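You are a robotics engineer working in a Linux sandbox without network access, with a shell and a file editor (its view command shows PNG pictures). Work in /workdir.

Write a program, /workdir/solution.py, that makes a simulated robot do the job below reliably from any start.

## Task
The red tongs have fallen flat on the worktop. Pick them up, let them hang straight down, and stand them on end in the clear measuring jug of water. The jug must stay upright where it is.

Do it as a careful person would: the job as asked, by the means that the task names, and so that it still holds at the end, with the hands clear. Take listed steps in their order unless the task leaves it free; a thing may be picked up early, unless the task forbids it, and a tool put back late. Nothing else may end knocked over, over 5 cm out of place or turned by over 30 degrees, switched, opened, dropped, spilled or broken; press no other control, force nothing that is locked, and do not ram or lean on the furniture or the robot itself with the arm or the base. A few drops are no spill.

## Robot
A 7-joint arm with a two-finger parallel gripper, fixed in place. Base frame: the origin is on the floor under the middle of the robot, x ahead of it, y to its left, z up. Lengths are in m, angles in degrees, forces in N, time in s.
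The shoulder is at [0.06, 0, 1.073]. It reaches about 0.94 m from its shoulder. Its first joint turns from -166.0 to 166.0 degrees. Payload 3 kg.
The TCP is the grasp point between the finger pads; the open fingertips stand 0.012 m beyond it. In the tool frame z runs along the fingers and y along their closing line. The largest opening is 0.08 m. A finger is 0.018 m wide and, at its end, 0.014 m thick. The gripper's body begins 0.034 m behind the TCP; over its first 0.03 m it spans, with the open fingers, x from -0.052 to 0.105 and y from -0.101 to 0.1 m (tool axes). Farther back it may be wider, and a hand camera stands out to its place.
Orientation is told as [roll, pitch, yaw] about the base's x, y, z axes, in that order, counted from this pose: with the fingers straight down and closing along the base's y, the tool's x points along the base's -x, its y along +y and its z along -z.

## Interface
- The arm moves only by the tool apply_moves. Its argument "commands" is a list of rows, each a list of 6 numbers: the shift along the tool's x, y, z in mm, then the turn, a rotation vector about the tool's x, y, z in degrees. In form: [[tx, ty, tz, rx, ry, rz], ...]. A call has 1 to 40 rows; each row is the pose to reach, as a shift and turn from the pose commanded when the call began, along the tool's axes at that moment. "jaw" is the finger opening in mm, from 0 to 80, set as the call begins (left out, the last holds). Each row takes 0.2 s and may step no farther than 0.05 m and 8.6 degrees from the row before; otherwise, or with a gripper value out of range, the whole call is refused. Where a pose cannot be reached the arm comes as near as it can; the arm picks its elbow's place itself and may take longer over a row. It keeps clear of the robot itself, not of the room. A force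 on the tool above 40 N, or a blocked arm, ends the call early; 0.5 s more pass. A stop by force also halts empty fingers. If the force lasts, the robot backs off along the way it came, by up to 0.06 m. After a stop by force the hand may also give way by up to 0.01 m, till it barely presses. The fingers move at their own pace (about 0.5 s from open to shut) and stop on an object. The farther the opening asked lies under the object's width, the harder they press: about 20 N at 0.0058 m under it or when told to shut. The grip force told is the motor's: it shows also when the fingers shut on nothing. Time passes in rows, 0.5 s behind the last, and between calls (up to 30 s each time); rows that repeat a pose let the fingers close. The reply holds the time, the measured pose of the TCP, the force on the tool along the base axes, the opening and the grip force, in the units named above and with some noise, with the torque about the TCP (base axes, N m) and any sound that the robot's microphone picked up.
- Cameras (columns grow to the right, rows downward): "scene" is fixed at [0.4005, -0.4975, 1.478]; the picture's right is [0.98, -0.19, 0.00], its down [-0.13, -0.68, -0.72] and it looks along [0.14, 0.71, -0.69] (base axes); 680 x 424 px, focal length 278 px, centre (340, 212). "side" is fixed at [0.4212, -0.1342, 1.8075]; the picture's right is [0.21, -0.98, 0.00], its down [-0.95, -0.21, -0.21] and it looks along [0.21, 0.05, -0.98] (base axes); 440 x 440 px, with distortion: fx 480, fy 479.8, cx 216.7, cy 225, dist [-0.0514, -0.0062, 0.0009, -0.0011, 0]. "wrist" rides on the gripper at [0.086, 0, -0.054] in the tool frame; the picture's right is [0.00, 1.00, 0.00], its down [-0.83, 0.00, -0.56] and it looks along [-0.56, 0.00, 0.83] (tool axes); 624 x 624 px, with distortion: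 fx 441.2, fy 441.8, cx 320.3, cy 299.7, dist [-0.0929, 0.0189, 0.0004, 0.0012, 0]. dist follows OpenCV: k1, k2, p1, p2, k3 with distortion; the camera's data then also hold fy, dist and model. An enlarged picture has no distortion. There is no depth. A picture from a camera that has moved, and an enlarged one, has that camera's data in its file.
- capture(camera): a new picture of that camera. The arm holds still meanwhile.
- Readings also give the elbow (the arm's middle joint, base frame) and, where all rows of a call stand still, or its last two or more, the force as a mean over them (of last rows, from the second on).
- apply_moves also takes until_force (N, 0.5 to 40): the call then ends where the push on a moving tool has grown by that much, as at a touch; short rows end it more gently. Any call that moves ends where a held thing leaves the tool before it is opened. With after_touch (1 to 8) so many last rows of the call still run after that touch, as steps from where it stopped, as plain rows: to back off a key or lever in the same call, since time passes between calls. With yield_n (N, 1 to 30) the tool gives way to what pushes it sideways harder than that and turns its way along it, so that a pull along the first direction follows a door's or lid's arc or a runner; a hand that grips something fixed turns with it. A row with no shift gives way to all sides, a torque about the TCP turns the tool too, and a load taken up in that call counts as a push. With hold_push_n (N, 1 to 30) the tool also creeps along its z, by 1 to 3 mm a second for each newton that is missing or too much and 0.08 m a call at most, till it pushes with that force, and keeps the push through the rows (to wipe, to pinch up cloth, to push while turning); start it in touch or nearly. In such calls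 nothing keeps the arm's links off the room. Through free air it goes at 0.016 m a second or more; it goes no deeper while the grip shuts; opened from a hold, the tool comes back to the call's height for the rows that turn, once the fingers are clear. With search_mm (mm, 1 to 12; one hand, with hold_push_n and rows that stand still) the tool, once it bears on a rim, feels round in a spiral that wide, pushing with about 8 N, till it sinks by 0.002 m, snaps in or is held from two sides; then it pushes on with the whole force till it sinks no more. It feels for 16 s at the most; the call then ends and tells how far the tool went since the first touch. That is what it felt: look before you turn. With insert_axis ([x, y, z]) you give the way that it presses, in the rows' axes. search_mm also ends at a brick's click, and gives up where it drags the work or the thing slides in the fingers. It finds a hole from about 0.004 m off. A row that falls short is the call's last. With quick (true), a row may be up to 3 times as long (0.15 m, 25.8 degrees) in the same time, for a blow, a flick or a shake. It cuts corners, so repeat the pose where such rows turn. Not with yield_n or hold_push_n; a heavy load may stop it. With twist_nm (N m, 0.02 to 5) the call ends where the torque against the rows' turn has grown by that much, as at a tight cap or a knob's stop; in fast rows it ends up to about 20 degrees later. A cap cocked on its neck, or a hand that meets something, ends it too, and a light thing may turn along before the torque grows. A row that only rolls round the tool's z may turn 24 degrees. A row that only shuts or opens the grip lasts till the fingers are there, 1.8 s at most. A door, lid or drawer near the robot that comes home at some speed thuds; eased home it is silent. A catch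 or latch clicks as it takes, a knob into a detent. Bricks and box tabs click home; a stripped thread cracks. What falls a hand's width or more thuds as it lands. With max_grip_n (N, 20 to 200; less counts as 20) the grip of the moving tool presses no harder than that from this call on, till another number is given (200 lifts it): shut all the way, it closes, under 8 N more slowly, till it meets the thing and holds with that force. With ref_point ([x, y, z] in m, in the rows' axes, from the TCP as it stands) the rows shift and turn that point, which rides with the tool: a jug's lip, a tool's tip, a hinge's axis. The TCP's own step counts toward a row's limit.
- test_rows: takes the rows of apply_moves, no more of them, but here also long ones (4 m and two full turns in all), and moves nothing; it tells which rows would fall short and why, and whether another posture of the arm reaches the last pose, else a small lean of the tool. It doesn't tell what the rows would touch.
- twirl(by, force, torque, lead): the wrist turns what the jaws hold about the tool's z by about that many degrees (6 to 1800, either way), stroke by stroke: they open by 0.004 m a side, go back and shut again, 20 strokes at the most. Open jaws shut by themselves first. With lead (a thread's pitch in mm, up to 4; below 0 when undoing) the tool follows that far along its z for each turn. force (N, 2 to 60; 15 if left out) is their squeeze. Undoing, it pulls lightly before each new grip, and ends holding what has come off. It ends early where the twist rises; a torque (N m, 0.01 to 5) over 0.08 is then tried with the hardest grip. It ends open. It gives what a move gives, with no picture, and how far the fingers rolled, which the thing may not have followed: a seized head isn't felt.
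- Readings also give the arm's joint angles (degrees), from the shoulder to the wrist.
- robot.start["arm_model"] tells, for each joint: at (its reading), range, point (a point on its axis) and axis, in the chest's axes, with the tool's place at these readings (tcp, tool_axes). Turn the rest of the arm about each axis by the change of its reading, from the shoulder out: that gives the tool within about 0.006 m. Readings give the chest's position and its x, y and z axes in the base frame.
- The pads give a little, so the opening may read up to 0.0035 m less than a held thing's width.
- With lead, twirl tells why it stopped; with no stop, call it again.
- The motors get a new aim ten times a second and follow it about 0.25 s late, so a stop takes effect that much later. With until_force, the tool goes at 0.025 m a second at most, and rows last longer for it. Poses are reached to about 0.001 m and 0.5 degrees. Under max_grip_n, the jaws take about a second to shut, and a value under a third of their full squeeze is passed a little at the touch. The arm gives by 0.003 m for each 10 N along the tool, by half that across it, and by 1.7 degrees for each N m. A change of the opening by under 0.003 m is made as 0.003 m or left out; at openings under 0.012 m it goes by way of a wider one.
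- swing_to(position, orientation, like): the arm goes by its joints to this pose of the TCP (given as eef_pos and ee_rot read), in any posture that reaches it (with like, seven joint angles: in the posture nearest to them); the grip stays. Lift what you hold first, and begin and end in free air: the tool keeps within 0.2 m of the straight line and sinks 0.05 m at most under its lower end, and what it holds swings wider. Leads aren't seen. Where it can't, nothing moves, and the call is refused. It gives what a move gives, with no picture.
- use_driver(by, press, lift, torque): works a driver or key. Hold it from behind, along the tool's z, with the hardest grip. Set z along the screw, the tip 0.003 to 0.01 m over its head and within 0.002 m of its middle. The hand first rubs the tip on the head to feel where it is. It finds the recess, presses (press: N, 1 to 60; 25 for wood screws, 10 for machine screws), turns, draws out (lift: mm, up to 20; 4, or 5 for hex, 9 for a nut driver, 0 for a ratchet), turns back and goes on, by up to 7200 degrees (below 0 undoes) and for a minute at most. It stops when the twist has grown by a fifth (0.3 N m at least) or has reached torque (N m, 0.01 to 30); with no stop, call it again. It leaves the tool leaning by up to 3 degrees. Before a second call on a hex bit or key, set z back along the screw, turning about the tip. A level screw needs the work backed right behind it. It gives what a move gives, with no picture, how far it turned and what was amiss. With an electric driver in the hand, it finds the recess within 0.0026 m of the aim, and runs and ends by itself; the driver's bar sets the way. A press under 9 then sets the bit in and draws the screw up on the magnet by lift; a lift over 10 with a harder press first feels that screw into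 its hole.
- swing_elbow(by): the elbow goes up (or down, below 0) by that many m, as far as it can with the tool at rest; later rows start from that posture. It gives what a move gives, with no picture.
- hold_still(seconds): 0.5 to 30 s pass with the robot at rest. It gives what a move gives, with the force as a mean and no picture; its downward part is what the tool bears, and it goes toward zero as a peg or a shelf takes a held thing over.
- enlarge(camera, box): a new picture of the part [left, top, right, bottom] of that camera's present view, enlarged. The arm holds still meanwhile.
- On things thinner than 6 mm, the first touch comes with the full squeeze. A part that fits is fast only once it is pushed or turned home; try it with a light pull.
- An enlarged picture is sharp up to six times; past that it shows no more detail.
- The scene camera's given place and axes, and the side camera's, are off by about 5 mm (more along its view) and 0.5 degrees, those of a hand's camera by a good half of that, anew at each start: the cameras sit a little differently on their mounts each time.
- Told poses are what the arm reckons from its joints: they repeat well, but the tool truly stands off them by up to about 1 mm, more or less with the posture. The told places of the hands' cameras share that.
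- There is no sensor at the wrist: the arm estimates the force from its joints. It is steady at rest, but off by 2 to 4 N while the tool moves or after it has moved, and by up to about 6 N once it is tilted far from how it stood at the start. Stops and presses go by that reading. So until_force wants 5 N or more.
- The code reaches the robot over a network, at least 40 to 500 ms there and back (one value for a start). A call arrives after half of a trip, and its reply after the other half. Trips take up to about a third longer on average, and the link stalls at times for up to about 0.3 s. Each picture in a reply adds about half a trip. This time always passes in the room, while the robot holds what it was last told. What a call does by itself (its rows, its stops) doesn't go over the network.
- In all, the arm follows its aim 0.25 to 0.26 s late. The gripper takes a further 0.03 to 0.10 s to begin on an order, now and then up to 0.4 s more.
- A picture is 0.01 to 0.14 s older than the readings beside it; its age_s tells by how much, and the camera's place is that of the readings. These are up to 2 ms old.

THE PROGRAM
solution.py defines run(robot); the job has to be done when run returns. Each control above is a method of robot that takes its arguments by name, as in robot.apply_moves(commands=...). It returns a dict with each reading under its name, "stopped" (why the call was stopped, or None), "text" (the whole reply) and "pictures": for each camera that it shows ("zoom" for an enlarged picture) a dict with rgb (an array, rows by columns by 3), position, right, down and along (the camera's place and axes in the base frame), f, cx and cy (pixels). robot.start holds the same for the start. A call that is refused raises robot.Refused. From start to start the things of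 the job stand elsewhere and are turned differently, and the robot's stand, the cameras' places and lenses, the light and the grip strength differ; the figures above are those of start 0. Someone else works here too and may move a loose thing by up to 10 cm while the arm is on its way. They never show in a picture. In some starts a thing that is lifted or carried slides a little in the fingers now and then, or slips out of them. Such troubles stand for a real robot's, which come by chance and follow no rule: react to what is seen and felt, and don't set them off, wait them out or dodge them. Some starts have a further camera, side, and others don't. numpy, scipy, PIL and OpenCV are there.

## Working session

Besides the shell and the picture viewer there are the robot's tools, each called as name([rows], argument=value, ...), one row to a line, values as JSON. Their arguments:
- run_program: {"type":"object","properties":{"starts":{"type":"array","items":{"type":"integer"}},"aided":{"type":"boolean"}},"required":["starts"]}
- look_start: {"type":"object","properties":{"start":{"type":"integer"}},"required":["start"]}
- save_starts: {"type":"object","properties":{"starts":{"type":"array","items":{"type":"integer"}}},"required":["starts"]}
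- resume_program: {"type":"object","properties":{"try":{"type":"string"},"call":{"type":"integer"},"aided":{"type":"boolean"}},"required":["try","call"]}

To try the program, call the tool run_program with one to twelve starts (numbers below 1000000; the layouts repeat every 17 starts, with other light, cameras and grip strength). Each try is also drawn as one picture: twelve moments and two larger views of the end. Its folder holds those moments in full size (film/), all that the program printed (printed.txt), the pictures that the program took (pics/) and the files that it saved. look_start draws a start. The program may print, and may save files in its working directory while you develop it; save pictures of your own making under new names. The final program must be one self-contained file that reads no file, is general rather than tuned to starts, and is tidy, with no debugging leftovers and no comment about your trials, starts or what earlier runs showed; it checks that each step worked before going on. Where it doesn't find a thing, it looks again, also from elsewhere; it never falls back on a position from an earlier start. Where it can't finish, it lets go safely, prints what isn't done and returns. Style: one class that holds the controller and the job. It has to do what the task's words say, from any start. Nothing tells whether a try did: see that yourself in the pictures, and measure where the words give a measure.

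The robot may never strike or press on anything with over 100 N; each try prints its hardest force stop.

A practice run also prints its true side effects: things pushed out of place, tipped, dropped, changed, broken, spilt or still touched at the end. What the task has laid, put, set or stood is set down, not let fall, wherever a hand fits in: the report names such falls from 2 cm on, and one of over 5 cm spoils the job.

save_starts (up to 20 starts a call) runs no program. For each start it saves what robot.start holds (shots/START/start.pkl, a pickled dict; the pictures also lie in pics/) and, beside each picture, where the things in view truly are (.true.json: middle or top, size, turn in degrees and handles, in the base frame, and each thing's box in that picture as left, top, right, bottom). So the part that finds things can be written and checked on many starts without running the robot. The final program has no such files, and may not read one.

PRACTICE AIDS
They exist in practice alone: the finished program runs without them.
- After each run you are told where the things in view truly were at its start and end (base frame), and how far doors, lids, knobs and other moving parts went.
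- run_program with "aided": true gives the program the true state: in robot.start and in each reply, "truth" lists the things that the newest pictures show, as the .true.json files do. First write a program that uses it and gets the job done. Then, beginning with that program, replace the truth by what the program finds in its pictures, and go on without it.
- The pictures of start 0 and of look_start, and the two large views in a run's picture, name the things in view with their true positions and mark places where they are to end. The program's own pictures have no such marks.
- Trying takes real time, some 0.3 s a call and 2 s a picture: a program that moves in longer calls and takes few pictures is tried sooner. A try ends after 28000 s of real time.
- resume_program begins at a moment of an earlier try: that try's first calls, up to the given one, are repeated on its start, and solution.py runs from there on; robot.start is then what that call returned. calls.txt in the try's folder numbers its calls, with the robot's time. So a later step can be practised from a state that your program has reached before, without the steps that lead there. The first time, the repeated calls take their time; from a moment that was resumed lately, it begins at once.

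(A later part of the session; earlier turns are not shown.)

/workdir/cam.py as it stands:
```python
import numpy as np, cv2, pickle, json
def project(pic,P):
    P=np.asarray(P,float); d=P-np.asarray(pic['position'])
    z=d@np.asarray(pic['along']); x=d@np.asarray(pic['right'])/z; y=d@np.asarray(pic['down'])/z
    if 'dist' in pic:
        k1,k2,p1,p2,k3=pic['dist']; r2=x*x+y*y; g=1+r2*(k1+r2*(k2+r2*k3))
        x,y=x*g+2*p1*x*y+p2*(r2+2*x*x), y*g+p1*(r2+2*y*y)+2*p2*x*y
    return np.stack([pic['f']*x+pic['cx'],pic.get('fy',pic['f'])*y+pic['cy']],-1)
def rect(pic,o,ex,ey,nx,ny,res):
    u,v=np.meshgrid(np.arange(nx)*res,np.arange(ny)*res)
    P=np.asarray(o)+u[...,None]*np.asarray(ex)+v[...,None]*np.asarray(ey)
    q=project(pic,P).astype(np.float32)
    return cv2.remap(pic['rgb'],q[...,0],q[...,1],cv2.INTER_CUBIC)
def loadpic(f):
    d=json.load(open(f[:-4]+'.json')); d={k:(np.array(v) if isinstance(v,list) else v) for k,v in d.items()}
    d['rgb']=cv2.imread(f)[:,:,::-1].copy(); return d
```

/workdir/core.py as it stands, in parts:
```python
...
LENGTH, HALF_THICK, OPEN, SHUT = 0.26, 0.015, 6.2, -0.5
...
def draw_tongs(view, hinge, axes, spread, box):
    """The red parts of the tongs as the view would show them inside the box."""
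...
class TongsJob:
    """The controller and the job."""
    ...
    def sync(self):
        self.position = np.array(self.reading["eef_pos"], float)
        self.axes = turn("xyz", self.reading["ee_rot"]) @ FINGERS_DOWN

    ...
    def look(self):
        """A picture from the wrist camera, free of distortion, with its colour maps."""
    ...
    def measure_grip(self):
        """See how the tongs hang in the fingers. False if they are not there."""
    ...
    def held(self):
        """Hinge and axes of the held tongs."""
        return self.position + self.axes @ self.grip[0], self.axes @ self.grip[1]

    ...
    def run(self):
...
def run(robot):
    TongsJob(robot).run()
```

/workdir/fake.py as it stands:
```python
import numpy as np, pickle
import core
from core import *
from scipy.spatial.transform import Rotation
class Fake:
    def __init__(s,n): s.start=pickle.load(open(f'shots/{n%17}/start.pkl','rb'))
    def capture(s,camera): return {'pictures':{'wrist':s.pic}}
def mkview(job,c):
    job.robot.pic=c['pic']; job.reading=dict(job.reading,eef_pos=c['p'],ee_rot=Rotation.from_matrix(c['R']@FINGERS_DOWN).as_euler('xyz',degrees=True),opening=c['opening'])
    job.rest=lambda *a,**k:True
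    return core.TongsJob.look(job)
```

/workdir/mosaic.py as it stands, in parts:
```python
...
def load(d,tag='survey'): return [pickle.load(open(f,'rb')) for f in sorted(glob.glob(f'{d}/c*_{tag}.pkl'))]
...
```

```bash
cd /workdir && cut -c1-210 runs/015_start7/log.txt; echo; grep -v 'fit\|jug?' runs/015_start2/log.txt | cut -c1-210 | head -50
```

```text
  set_jaw None  #1 t1 o80.0 g0 p[0.360 -0.151 1.214] q[-5 134 -4 -23] T[0.725 0.270 0.915] y-89 tl0 z0.9
  jug? [0.756 -0.277] 0.79
  fit 0.98 e1z0.00 e3z1.00
  fit 0.54 e1z-0.26 e3z0.00
  fit 0.59 e1z-1.00 e3z0.00
  fit 0.99 e1z0.00 e3z1.00
  fit 0.46 e1z0.03 e3z0.00
  fit 0.30 e1z-1.00 e3z0.00
  fit 0.99 e1z0.00 e3z1.00
  fit 0.46 e1z0.05 e3z0.00
    jug? [0.566 -0.467] -0.0
    jug? [0.670 -0.145] 0.06
    fit 0.99 e1z0.00 e3z1.00
    fit 0.49 e1z-0.12 e3z0.01
    fit 0.38 e1z-1.00 e3z-0.00
  find_tongs True h[0.7083 0.3973 0.9153] e1[0.01 -1.00 0.00] e3z1.00 yaw-89.2 #27 t38 o80.0 g0 p[0.667 0.154 1.287] q[-11 107 -2 -178] T[0.725 0.270 0.915] y-89 tl0 z0.9
survey True top0.8994843668774257 jug[ 0.75648997 -0.27670057  0.89948437] #27 t38 o80.0 g0 p[0.667 0.154 1.287] q[-11 107 -2 -178] T[0.725 0.270 0.915] y-89 tl0 z0.9
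  plan_shift  along0.08 tz-1.00 to[0.667 0.389 0.914] spin20.0 #27 t38 o80.0 g0 p[0.667 0.154 1.287] q[-11 107 -2 -178] T[0.725 0.270 0.915] y-89 tl0 z0.9
    set_jaw None  #28 t42 o56.1 g0 p[0.667 0.154 1.287] q[-11 107 -2 -178] T[0.725 0.270 0.915] y-89 tl0 z0.9
      fit 0.98 e1z0.00 e3z1.00
    tongs_stayed True h[0.7078 0.3951 0.9153] e1[0.01 -1.00 0.00] e3z1.00 yaw-89.2 #33 t49 o56.1 g0 p[0.709 0.318 1.076] q[-0 71 -0 -65] T[0.725 0.270 0.915] y-89 tl0 z0.9
      fit 0.01 e1z0.00 e3z1.00
    tongs_stayed False h[0.7078 0.3951 0.9153] e1[0.01 -1.00 0.00] e3z1.00 yaw-89.2 #36 t56 o56.1 g0 p[0.708 0.316 0.971] q[0 82 -1 -64] T[0.803 0.236 0.915] y-124 tl0 z0.9
  reach_down False  #36 t56 o56.1 g0 p[0.708 0.316 0.971] q[0 82 -1 -64] T[0.803 0.236 0.915] y-124 tl0 z0.9
    set_jaw None  #37 t58 o56.1 g0 p[0.708 0.316 0.971] q[0 82 -1 -64] T[0.803 0.236 0.915] y-124 tl0 z0.9
  back_off None  #38 t59 o56.1 g0 p[0.707 0.316 1.041] q[1 77 -1 -64] T[0.803 0.236 0.915] y-124 tl0 z0.9
shift_tongs None  #38 t59 o56.1 g0 p[0.707 0.316 1.041] q[1 77 -1 -64] T[0.803 0.236 0.915] y-124 tl0 z0.9
  jug? [0.566 -0.467] -0.0
  jug? [0.570 -0.119] 0.12
  fit 0.98 e1z-0.00 e3z1.00
  fit 0.46 e1z-0.21 e3z-0.02
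  fit 0.25 e1z-0.99 e3z0.01
find_tongs True h[0.8615 0.3509 0.9153] e1[-0.55 -0.83 -0.00] e3z1.00 yaw-123.5 #46 t70 o56.1 g0 p[0.666 0.150 1.289] q[-18 107 -4 -177] T[0.803 0.236 0.915] y-124 tl0 z0.9
  plan_shift  along0.08 tz-0.98 to[0.701 0.366 0.914] spin50.0 #46 t70 o56.1 g0 p[0.666 0.150 1.289] q[-18 107 -4 -177] T[0.803 0.236 0.915] y-124 tl0 z0.9
    set_jaw None  #47 t74 o56.1 g0 p[0.666 0.150 1.289] q[-18 107 -4 -177] T[0.803 0.236 0.915] y-124 tl0 z0.9
      fit 0.98 e1z-0.00 e3z1.00
    tongs_stayed True h[0.8606 0.3492 0.9153] e1[-0.55 -0.83 -0.00] e3z1.00 yaw-123.6 #52 t82 o56.1 g0 p[0.814 0.282 1.080] q[-5 53 3 -37] T[0.803 0.236 0.915] y-124 tl0 z0.9
      fit 0.96 e1z-0.00 e3z1.00
    tongs_stayed True h[0.8608 0.3500 0.9153] e1[-0.55 -0.83 -0.00] e3z1.00 yaw-123.6 #55 t88 o56.1 g0 p[0.817 0.281 0.975] q[-4 64 3 -38] T[0.803 0.236 0.915] y-124 tl0 z0.9
      fit 0.91 e1z-0.00 e3z1.00
    tongs_stayed True h[0.8602 0.3492 0.9153] e1[-0.56 -0.83 -0.00] e3z1.00 yaw-123.7 #58 t93 o56.1 g0 p[0.816 0.282 0.920] q[-4 66 3 -37] T[0.803 0.236 0.915] y-124 tl0 z0.9
  reach_down True  #59 t94 o56.1 g0 p[0.816 0.282 0.920] q[-4 66 3 -37] T[0.803 0.236 0.915] y-124 tl0 z0.9
  set_jaw None  #60 t96 o12.7 g31 p[0.816 0.282 0.920] q[-4 66 3 -37] T[0.790 0.245 0.915] y-132 tl8 z0.895
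    set_jaw None  #64 t103 o55.8 g0 p[0.724 0.289 0.921] q[12 91 3 -87] T[0.756 0.251 0.915] y-70 tl0 z0.9
  back_off None  #65 t105 o55.8 g0 p[0.718 0.275 0.990] q[12 92 4 -87] T[0.756 0.251 0.915] y-70 tl0 z0.9
shift_tongs None  #65 t105 o55.8 g0 p[0.718 0.275 0.990] q[12 92 4 -87] T[0.756 0.251 0.915] y-70 tl0 z0.9
  jug? [0.566 -0.467] -0.0
  jug? [0.574 -0.121] 0.13
  fit 0.98 e1z-0.00 e3z1.00
  fit 0.51 e1z0.02 e3z-0.07
find_tongs True h[0.6978 0.3652 0.9162] e1[0.35 -0.94 -0.00] e3z1.00 yaw-69.5 #73 t116 o55.8 g0 p[0.688 0.126 1.288] q[-9 104 -1 -180] T[0.756 0.251 0.915] y-70 tl0 z0.9
    set_jaw None  #74 t119 o55.8 g0 p[0.688 0.126 1.288] q[-9 104 -1 -180] T[0.756 0.251 0.915] y-70 tl0 z0.9
      fit 0.96 e1z-0.00 e3z1.00
    tongs_stayed True h[0.6964 0.3658 0.9162] e1[0.35 -0.94 -0.00] e3z1.00 yaw-69.6 #79 t131 o55.8 g0 p[0.706 0.346 1.085] q[-26 65 16 90] T[0.756 0.251 0.915] y-70 tl0 z0.9
      fit 0.91 e1z-0.00 e3z1.00
    tongs_stayed True h[0.6968 0.3659 0.9162] e1[0.35 -0.94 -0.00] e3z1.00 yaw-69.6 #82 t137 o55.8 g0 p[0.705 0.347 0.980] q[-25 76 17 89] T[0.756 0.251 0.915] y-70 tl0 z0.9
      fit 0.84 e1z-0.00 e3z1.00
    tongs_stayed True h[0.6968 0.3666 0.9162] e1[0.35 -0.94 -0.00] e3z1.00 yaw-69.6 #85 t142 o55.8 g0 p[0.705 0.347 0.925] q[-23 78 18 89] T[0.756 0.251 0.915] y-70 tl0 z0.9
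  reach_down True  #86 t143 o55.8 g0 p[0.705 0.348 0.925] q[-23 78 18 89] T[0.756 0.251 0.915] y-70 tl0 z0.9
  set_jaw None  #87 t144 o20.5 g10 p[0.705 0.348 0.925] q[-23 78 18 89] T[0.754 0.250 0.915] y-71 tl0 z0.9
  set_jaw None  #89 t150 o15.8 g34 p[0.744 0.241 1.124] q[-28 61 16 82] T[0.765 0.186 1.026] y-83 tl61 z0.9
raise_tongs True  #90 t151 o15.8 g34 p[0.744 0.240 1.124] q[-28 61 16 82] T[0.765 0.186 1.026] y-83 tl61 z0.9
    fit 0.62 e1z-0.83 e3z0.55
  measure_grip True a56.2 s15.2 off5.7 y-0.0 side-0.2 tips[0.788 0.119 0.916] tilt33.8 #92 t152 o15.8 g34 p[0.744 0.240 1.124] q[-28 61 16 82] T[0.765 0.186 1.026] y-83 tl61 z0.9
  turn_hand True  #95 t162 o15.8 g34 p[0.773 0.178 1.132] q[-3 55 2 -167] T[0.716 0.178 1.034] y167 tl61 z0.907
    fit 0.73 e1z-0.81 e3z0.58
  measure_grip True a54.5 s-0.6 off2.9 y0.5 side-0.4 tips[0.622 0.180 0.917] tilt35.5 #97 t163 o15.8 g35 p[0.773 0.180 1.132] q[-3 54 2 -167] T[0.715 0.178 1.034] y168 tl61 z0.908
      fit 0.67 e1z-1.00 e3z-0.09
    measure_grip True a59.5 s7.6 off1.8 y-0.2 side-0.3 tips[0.642 0.188 0.927] tilt5.1 #100 t167 o15.8 g34 p[0.620 0.179 1.178] q[-4 129 -2 -179] T[0.630 0.182 1.065] y62 tl97 z0.928
      fit 0.58 e1z-0.86 e3z0.50
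    measure_grip False a59.5 s7.6 off1.8 y-0.2 side-0.3 tips[0.642 0.188 0.927] tilt0.0 #103 t169 o15.8 g34 p[0.641 0.186 1.179] q[-4 121 -2 -178] T[0.643 0.185 1.065] y90 tl92 z0.929
  hang_straight False  #103 t169 o15.8 g34 p[0.641 0.186 1.179] q[-4 121 -2 -178] T[0.643 0.185 1.065] y90 tl92 z0.929
    fit 0.63 e1z-0.86 e3z0.51
  measure_grip True a28.4 s30.7 off6.7 y0.4 side-0.6 tips[0.533 0.153 0.979] tilt31.1 #105 t170 o15.8 g34 p[0.641 0.186 1.179] q[-4 121 -2 -178] T[0.643 0.185 1.065] y90 tl92 z0.929
  turn_hand True  #106 t172 o15.8 g34 p[0.641 0.186 1.179] q[-4 121 -2 -178] T[0.643 0.185 1.065] y90 tl92 z0.929
    fit 0.53 e1z-0.87 e3z0.49
  measure_grip False a28.4 s30.7 off6.7 y0.4 side-0.6 tips[0.533 0.153 0.979] tilt31.1 #108 t172 o15.8 g34 p[0.641 0.186 1.179] q[-4 121 -2 -178] T[0.643 0.185 1.065] y90 tl92 z0.929
    fit 0.64 e1z-1.00 e3z0.03
  measure_grip True a57.5 s12.7 off4.9 y0.1 side-0.3 tips[0.637 0.186 0.932] tilt2.0 #110 t174 o15.8 g34 p[0.641 0.186 1.179] q[-4 121 -2 -178] T[0.643 0.185 1.065] y90 tl92 z0.929
  turn_hand True  #111 t175 o15.8 g35 p[0.641 0.186 1.179] q[-4 121 -2 -178] T[0.643 0.185 1.065] y90 tl92 z0.929
    fit 0.59 e1z-0.86 e3z0.51
  measure_grip False a57.5 s12.7 off4.9 y0.1 side-0.3 tips[0.637 0.186 0.932] tilt2.0 #113 t176 o15.8 g34 p[0.641 0.186 1.179] q[-4 121 -2 -178] T[0.643 0.185 1.065] y90 tl92 z0.929
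    fit 0.51 e1z-0.87 e3z0.49
  measure_grip False a57.5 s12.7 off4.9 y0.1 side-0.3 tips[0.637 0.186 0.932] tilt2.0 #115 t177 o15.8 g34 p[0.641 0.186 1.179] q[-4 121 -2 -178] T[0.643 0.185 1.065] y90 tl92 z0.929
    fit 0.64 e1z-1.00 e3z0.03
  measure_grip True a57.3 s13.1 off5.1 y0.0 side-0.3 tips[0.636 0.185 0.932] tilt2.3 #117 t179 o15.8 g34 p[0.641 0.186 1.179] q[-4 121 -2 -178] T[0.643 0.185 1.065] y90 tl92 z0.929
  turn_hand True  #118 t180 o15.8 g34 p[0.641 0.186 1.179] q[-4 121 -2 -178] T[0.643 0.185 1.065] y90 tl92 z0.929
    fit 0.58 e1z-0.86 e3z0.51
  measure_grip False a57.3 s13.1 off5.1 y0.0 side-0.3 tips[0.636 0.185 0.932] tilt2.3 #120 t181 o15.8 g34 p[0.641 0.186 1.179] q[-4 121 -2 -178] T[0.643 0.185 1.065] y90 tl92 z0.929
    fit 0.52 e1z-0.87 e3z0.50
  measure_grip False a57.3 s13.1 off5.1 y0.0 side-0.3 tips[0.636 0.185 0.932] tilt2.3 #122 t182 o15.8 g34 p[0.641 0.186 1.179] q[-4 121 -2 -178] T[0.643 0.185 1.065] y90 tl92 z0.929
    fit 0.59 e1z-0.86 e3z0.50
  measure_grip False a57.3 s13.1 off5.1 y0.0 side-0.3 tips[0.636 0.185 0.932] tilt2.3 #124 t184 o15.8 g34 p[0.641 0.186 1.179] q[-4 121 -2 -178] T[0.643 0.185 1.065] y89 tl92 z0.929
stand_in_jug False  #124 t184 o15.8 g34 p[0.641 0.186 1.179] q[-4 121 -2 -178] T[0.643 0.185 1.065] y89 tl92 z0.929
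  set_jaw None  #125 t186 o55.8 g0 p[0.641 0.186 1.179] q[-4 121 -2 -178] T[0.655 0.170 1.035] y117 tl90 z0.9
back_off None  #126 t187 o55.8 g0 p[0.607 0.176 1.240] q[-3 120 -3 -178] T[0.655 0.170 1.035] y-71 tl90 z0.9
  jug? [0.566 -0.467] -0.0
  jug? [0.734 -0.225] 0.19
  fit 0.82 e1z-1.00 e3z-0.00
find_tongs True h[0.6497 0.1842 1.1603] e1[-0.00 -0.00 -1.00] e3z-0.00 yaw-179.7 #133 t194 o55.8 g0 p[0.584 0.081 1.289] q[-8 124 -6 -176] T[0.655 0.170 1.035] y-71 tl90 z0.9

  set_jaw None  #1 t1 o80.0 g0 p[0.494 0.067 1.215] q[2 120 1 8] T[0.642 0.253 0.915] y-45 tl0 z0.9
  find_tongs True h[0.5426 0.3331 0.9176] e1[0.70 -0.71 -0.00] e3z1.00 yaw-45.3 #26 t32 o80.0 g0 p[0.583 0.136 1.288] q[-21 122 -14 -171] T[0.642 0.253 0.915] y-45 tl0 z0.9
survey True top0.9013700301277289 jug[ 0.69895486 -0.15535223  0.90137003] #26 t32 o80.0 g0 p[0.583 0.136 1.288] q[-21 122 -14 -171] T[0.642 0.253 0.915] y-45 tl0 z0.9
    set_jaw None  #27 t35 o56.0 g0 p[0.583 0.136 1.288] q[-21 122 -14 -171] T[0.642 0.253 0.915] y-45 tl0 z0.9
    tongs_stayed True h[0.5428 0.3336 0.9176] e1[0.70 -0.71 -0.00] e3z1.00 yaw-45.2 #32 t44 o56.0 g0 p[0.555 0.321 1.087] q[-0 108 0 78] T[0.642 0.253 0.915] y-45 tl0 z0.9
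    tongs_stayed False h[0.5428 0.3336 0.9176] e1[0.70 -0.71 -0.00] e3z1.00 yaw-45.2 #35 t50 o56.0 g0 p[0.556 0.321 0.982] q[0 116 0 78] T[0.683 0.286 0.915] y-62 tl0 z0.9
  reach_down False  #35 t50 o56.0 g0 p[0.556 0.321 0.982] q[0 116 0 78] T[0.683 0.286 0.915] y-62 tl0 z0.9
raise_tongs False  #35 t50 o56.0 g0 p[0.556 0.321 0.982] q[0 116 0 78] T[0.683 0.286 0.915] y-62 tl0 z0.9
  set_jaw None  #36 t52 o56.0 g0 p[0.556 0.321 0.982] q[0 116 0 78] T[0.683 0.286 0.915] y-62 tl0 z0.9
back_off None  #37 t54 o56.0 g0 p[0.556 0.320 1.052] q[0 111 -0 78] T[0.683 0.286 0.915] y-62 tl0 z0.9
find_tongs True h[0.6102 0.3910 0.9174] e1[0.48 -0.88 -0.00] e3z1.00 yaw-61.6 #45 t66 o56.0 g0 p[0.441 0.340 1.288] q[-3 127 -2 -179] T[0.683 0.286 0.915] y-62 tl0 z0.9
    set_jaw None  #46 t68 o56.0 g0 p[0.441 0.340 1.288] q[-3 127 -2 -179] T[0.683 0.286 0.915] y-62 tl0 z0.9
    tongs_stayed True h[0.6103 0.3921 0.9175] e1[0.48 -0.88 -0.00] e3z1.00 yaw-61.6 #51 t79 o56.0 g0 p[0.619 0.375 1.087] q[-19 86 8 91] T[0.683 0.286 0.915] y-62 tl0 z0.9
    tongs_stayed True h[0.6096 0.3924 0.9175] e1[0.48 -0.88 -0.00] e3z1.00 yaw-61.6 #54 t85 o56.0 g0 p[0.619 0.376 0.982] q[-17 95 9 90] T[0.683 0.286 0.915] y-62 tl0 z0.9
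    tongs_stayed True h[0.6092 0.3927 0.9175] e1[0.48 -0.88 -0.00] e3z1.00 yaw-61.6 #57 t89 o56.0 g0 p[0.618 0.377 0.926] q[-16 97 11 89] T[0.683 0.286 0.915] y-62 tl0 z0.9
  reach_down True  #58 t90 o56.0 g0 p[0.618 0.377 0.926] q[-16 97 11 89] T[0.683 0.286 0.915] y-62 tl0 z0.9
  set_jaw None  #59 t92 o21.4 g10 p[0.618 0.377 0.926] q[-16 97 10 89] T[0.683 0.286 0.915] y-62 tl0 z0.9
  set_jaw None  #61 t97 o17.4 g18 p[0.672 0.277 1.125] q[-20 82 8 82] T[0.706 0.225 1.024] y-69 tl60 z0.9
raise_tongs True  #62 t98 o17.4 g19 p[0.672 0.277 1.125] q[-20 82 8 82] T[0.706 0.225 1.024] y-69 tl60 z0.9
  measure_grip True a42.3 s17.0 off-10.0 y-0.0 side-0.3 tips[0.760 0.112 0.968] tilt47.7 #64 t98 o17.4 g19 p[0.672 0.277 1.125] q[-20 82 8 82] T[0.706 0.225 1.024] y-69 tl60 z0.9
  turn_hand True  #67 t108 o17.3 g18 p[0.769 0.197 1.125] q[-6 55 4 -168] T[0.708 0.190 1.024] y173 tl59 z0.9
  measure_grip True a42.1 s22.1 off-7.7 y-0.5 side0.5 tips[0.588 0.187 0.970] tilt47.9 #69 t109 o17.1 g18 p[0.769 0.197 1.125] q[-6 55 4 -168] T[0.708 0.190 1.024] y173 tl59 z0.9
    measure_grip True a42.2 s23.2 off-7.8 y0.6 side-1.2 tips[0.586 0.194 0.972] tilt1.8 #72 t112 o17.3 g19 p[0.595 0.190 1.208] q[-7 138 -8 -173] T[0.626 0.197 1.094] y37 tl106 z0.96
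  hang_straight True  #72 t112 o17.3 g19 p[0.595 0.190 1.208] q[-7 138 -8 -173] T[0.626 0.197 1.094] y37 tl106 z0.96
  carry_to True  #73 t117 o17.3 g18 p[0.705 -0.157 1.314] q[-24 107 -8 -174] T[0.733 -0.173 1.200] y-4 tl106 z1.066
  jug_stayed None [0.699 -0.155 0.901] #75 t118 o17.3 g18 p[0.705 -0.157 1.314] q[-24 107 -8 -174] T[0.733 -0.173 1.200] y-4 tl106 z1.065
  carry_to True  #76 t120 o17.3 g18 p[0.618 -0.135 1.313] q[-18 123 -18 -167] T[0.646 -0.151 1.199] y-4 tl106 z1.065
  jug_stayed True [0.699 -0.155 0.901] #78 t121 o17.3 g18 p[0.618 -0.136 1.313] q[-18 123 -18 -167] T[0.646 -0.151 1.200] y-4 tl106 z1.065
  measure_grip True a42.8 s19.5 off-8.7 y-0.5 side-0.3 tips[0.612 -0.138 1.073] tilt1.1 #80 t122 o17.3 g18 p[0.618 -0.136 1.313] q[-18 123 -18 -167] T[0.646 -0.151 1.200] y-4 tl106 z1.065
  carry_to True  #81 t124 o17.3 g18 p[0.706 -0.158 1.317] q[-22 106 -8 -172] T[0.733 -0.172 1.203] y-1 tl105 z1.068
  jug_stayed None [0.699 -0.155 0.901] #83 t124 o17.3 g18 p[0.706 -0.158 1.316] q[-22 106 -8 -172] T[0.732 -0.172 1.202] y-2 tl105 z1.067
  carry_to True  #84 t126 o17.3 g18 p[0.618 -0.136 1.317] q[-18 122 -18 -165] T[0.645 -0.150 1.202] y-2 tl106 z1.068
  jug_stayed True [0.699 -0.155 0.901] #86 t127 o17.3 g18 p[0.619 -0.136 1.317] q[-18 122 -18 -165] T[0.646 -0.150 1.203] y-2 tl106 z1.068
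  measure_grip True a43.0 s15.5 off-8.9 y-0.9 side0.2 tips[0.612 -0.136 1.072] tilt0.5 #88 t128 o17.3 g18 p[0.619 -0.136 1.317] q[-18 122 -18 -165] T[0.646 -0.150 1.203] y-2 tl106 z1.068
  carry_to True  #89 t130 o17.3 g18 p[0.706 -0.158 1.321] q[-27 106 -2 -180] T[0.734 -0.169 1.207] y4 tl105 z1.072
  jug_stayed None [0.699 -0.155 0.901] #91 t130 o17.3 g18 p[0.706 -0.157 1.321] q[-27 105 -2 -180] T[0.734 -0.169 1.207] y4 tl105 z1.072
  carry_to True  #92 t132 o17.3 g18 p[0.618 -0.137 1.321] q[-22 122 -14 -172] T[0.646 -0.147 1.206] y5 tl105 z1.071
  jug_stayed True [0.699 -0.155 0.901] #94 t133 o17.3 g18 p[0.619 -0.136 1.321] q[-22 122 -14 -172] T[0.646 -0.147 1.207] y5 tl105 z1.072
  measure_grip True a43.0 s20.3 off-8.2 y-0.3 side-0.8 tips[0.613 -0.130 1.081] tilt1.0 #96 t134 o17.3 g18 p[0.619 -0.136 1.321] q[-22 122 -14 -172] T[0.646 -0.147 1.207] y5 tl105 z1.072
  carry_to True  #97 t136 o17.3 g18 p[0.705 -0.158 1.317] q[-25 106 -7 -175] T[0.732 -0.172 1.202] y-1 tl105 z1.067
  jug_stayed None [0.699 -0.155 0.901] #99 t137 o17.3 g18 p[0.705 -0.158 1.317] q[-25 106 -6 -175] T[0.732 -0.172 1.202] y-1 tl105 z1.067
  carry_to True  #100 t139 o17.3 g19 p[0.618 -0.137 1.316] q[-20 122 -18 -167] T[0.645 -0.150 1.202] y-1 tl105 z1.067
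  jug_stayed True [0.699 -0.155 0.901] #102 t139 o17.3 g18 p[0.618 -0.137 1.316] q[-20 122 -18 -167] T[0.645 -0.150 1.202] y-1 tl105 z1.067
  measure_grip True a42.7 s17.6 off-6.6 y-0.6 side0.1 tips[0.611 -0.138 1.074] tilt1.0 #104 t140 o17.3 g18 p[0.618 -0.137 1.316] q[-20 122 -18 -167] T[0.645 -0.150 1.202] y-1 tl105 z1.067
  carry_to True  #105 t142 o17.3 g18 p[0.705 -0.157 1.319] q[-31 106 -1 -183] T[0.733 -0.167 1.205] y6 tl105 z1.07
  jug_stayed None [0.699 -0.155 0.901] #107 t143 o17.3 g18 p[0.705 -0.157 1.319] q[-31 106 -1 -183] T[0.732 -0.167 1.204] y6 tl105 z1.069
  carry_to True  #108 t145 o17.3 g18 p[0.617 -0.136 1.318] q[-24 122 -14 -173] T[0.644 -0.146 1.204] y6 tl105 z1.069
  jug_stayed True [0.699 -0.155 0.901] #110 t146 o17.3 g18 p[0.617 -0.135 1.319] q[-24 122 -14 -173] T[0.644 -0.146 1.204] y6 tl105 z1.069
  measure_grip True a43.4 s14.2 off-9.1 y-1.0 side0.3 tips[0.612 -0.135 1.073] tilt0.7 #112 t146 o17.3 g18 p[0.617 -0.135 1.319] q[-24 122 -14 -173] T[0.644 -0.146 1.204] y6 tl105 z1.069
  carry_to True  #113 t148 o17.3 g18 p[0.707 -0.158 1.323] q[-31 105 -2 -180] T[0.733 -0.169 1.208] y6 tl105 z1.073
```

View /workdir/runs/015_start2/film.png

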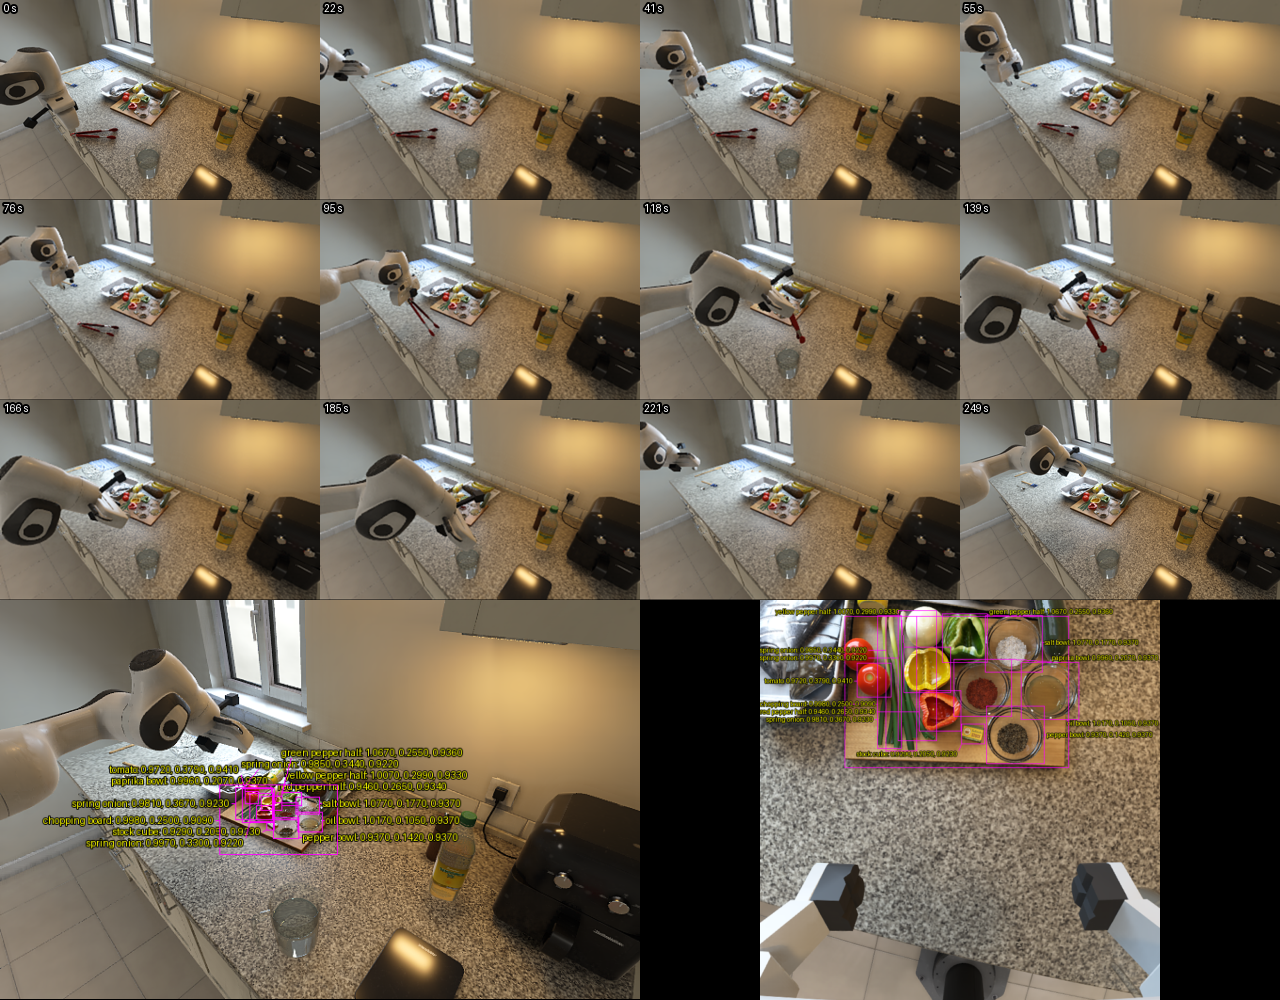

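```bash
cd /workdir && cat > rep.py <<'E'
import pickle,glob,numpy as np,cv2
from cam import loadpic
from fake import *
def views(run):
    V=pickle.load(open(f'runs/{run}/views.pkl','rb')); files=sorted(glob.glob(f'runs/{run}/pics/*_wrist.png'))[1:]
    return V,files
def replay(run,n):
    V,files=views(run); i=min(range(len(V)),key=lambda i:abs(V[i]['n']-n)); d=V[i]
    job=TongsJob(Fake(int(run.split('start')[1]))); job.mount=d['mount']; job.top=d['top']; job.jug=d['jug']
    job.robot.pic=loadpic(files[i]); job.reading=dict(job.reading,**d['reading']); job.sync(); job.rest=lambda *a,**k:True
    v=job.look(); v['rgb']=np.clip(np.exp(v['log'])-12,0,255).astype(np.uint8); job.look=lambda:v
    return job,v,d
def overlay(v,*poses):
    im=v['rgb'][:,:,::-1].copy()
    for h,A,sp in poses:
        s=(draw_tongs(v,h,A,sp,(0,0,624,624))>0.5).astype(np.uint8)
        cv2.drawContours(im,cv2.findContours(s,cv2.RETR_LIST,1)[0],-1,(0,255,0),1)
    cv2.drawContours(im,cv2.findContours((v['seen']>0).astype(np.uint8),cv2.RETR_LIST,1)[0],-1,(255,255,0),1)
    return im
E
python3 - <<'E'
from rep import *
ims=[];reds=[]
for run,n in(('015_start7',92),('015_start7',110),('015_start2',64),('015_start2',75),('015_start2',57)):
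    job,v,d=replay(run,n); job.measure_grip()
    ims.append(overlay(v,*([(*job.held(),SHUT)] if job.grip else []))[:,140:500]); reds.append(cv2.cvtColor((v['red']*255).astype(np.uint8),8)[:,140:500])
cv2.imwrite('v/a.png',np.vstack([np.hstack(ims),np.hstack(reds)]))
E
```

```text
(no output)
```

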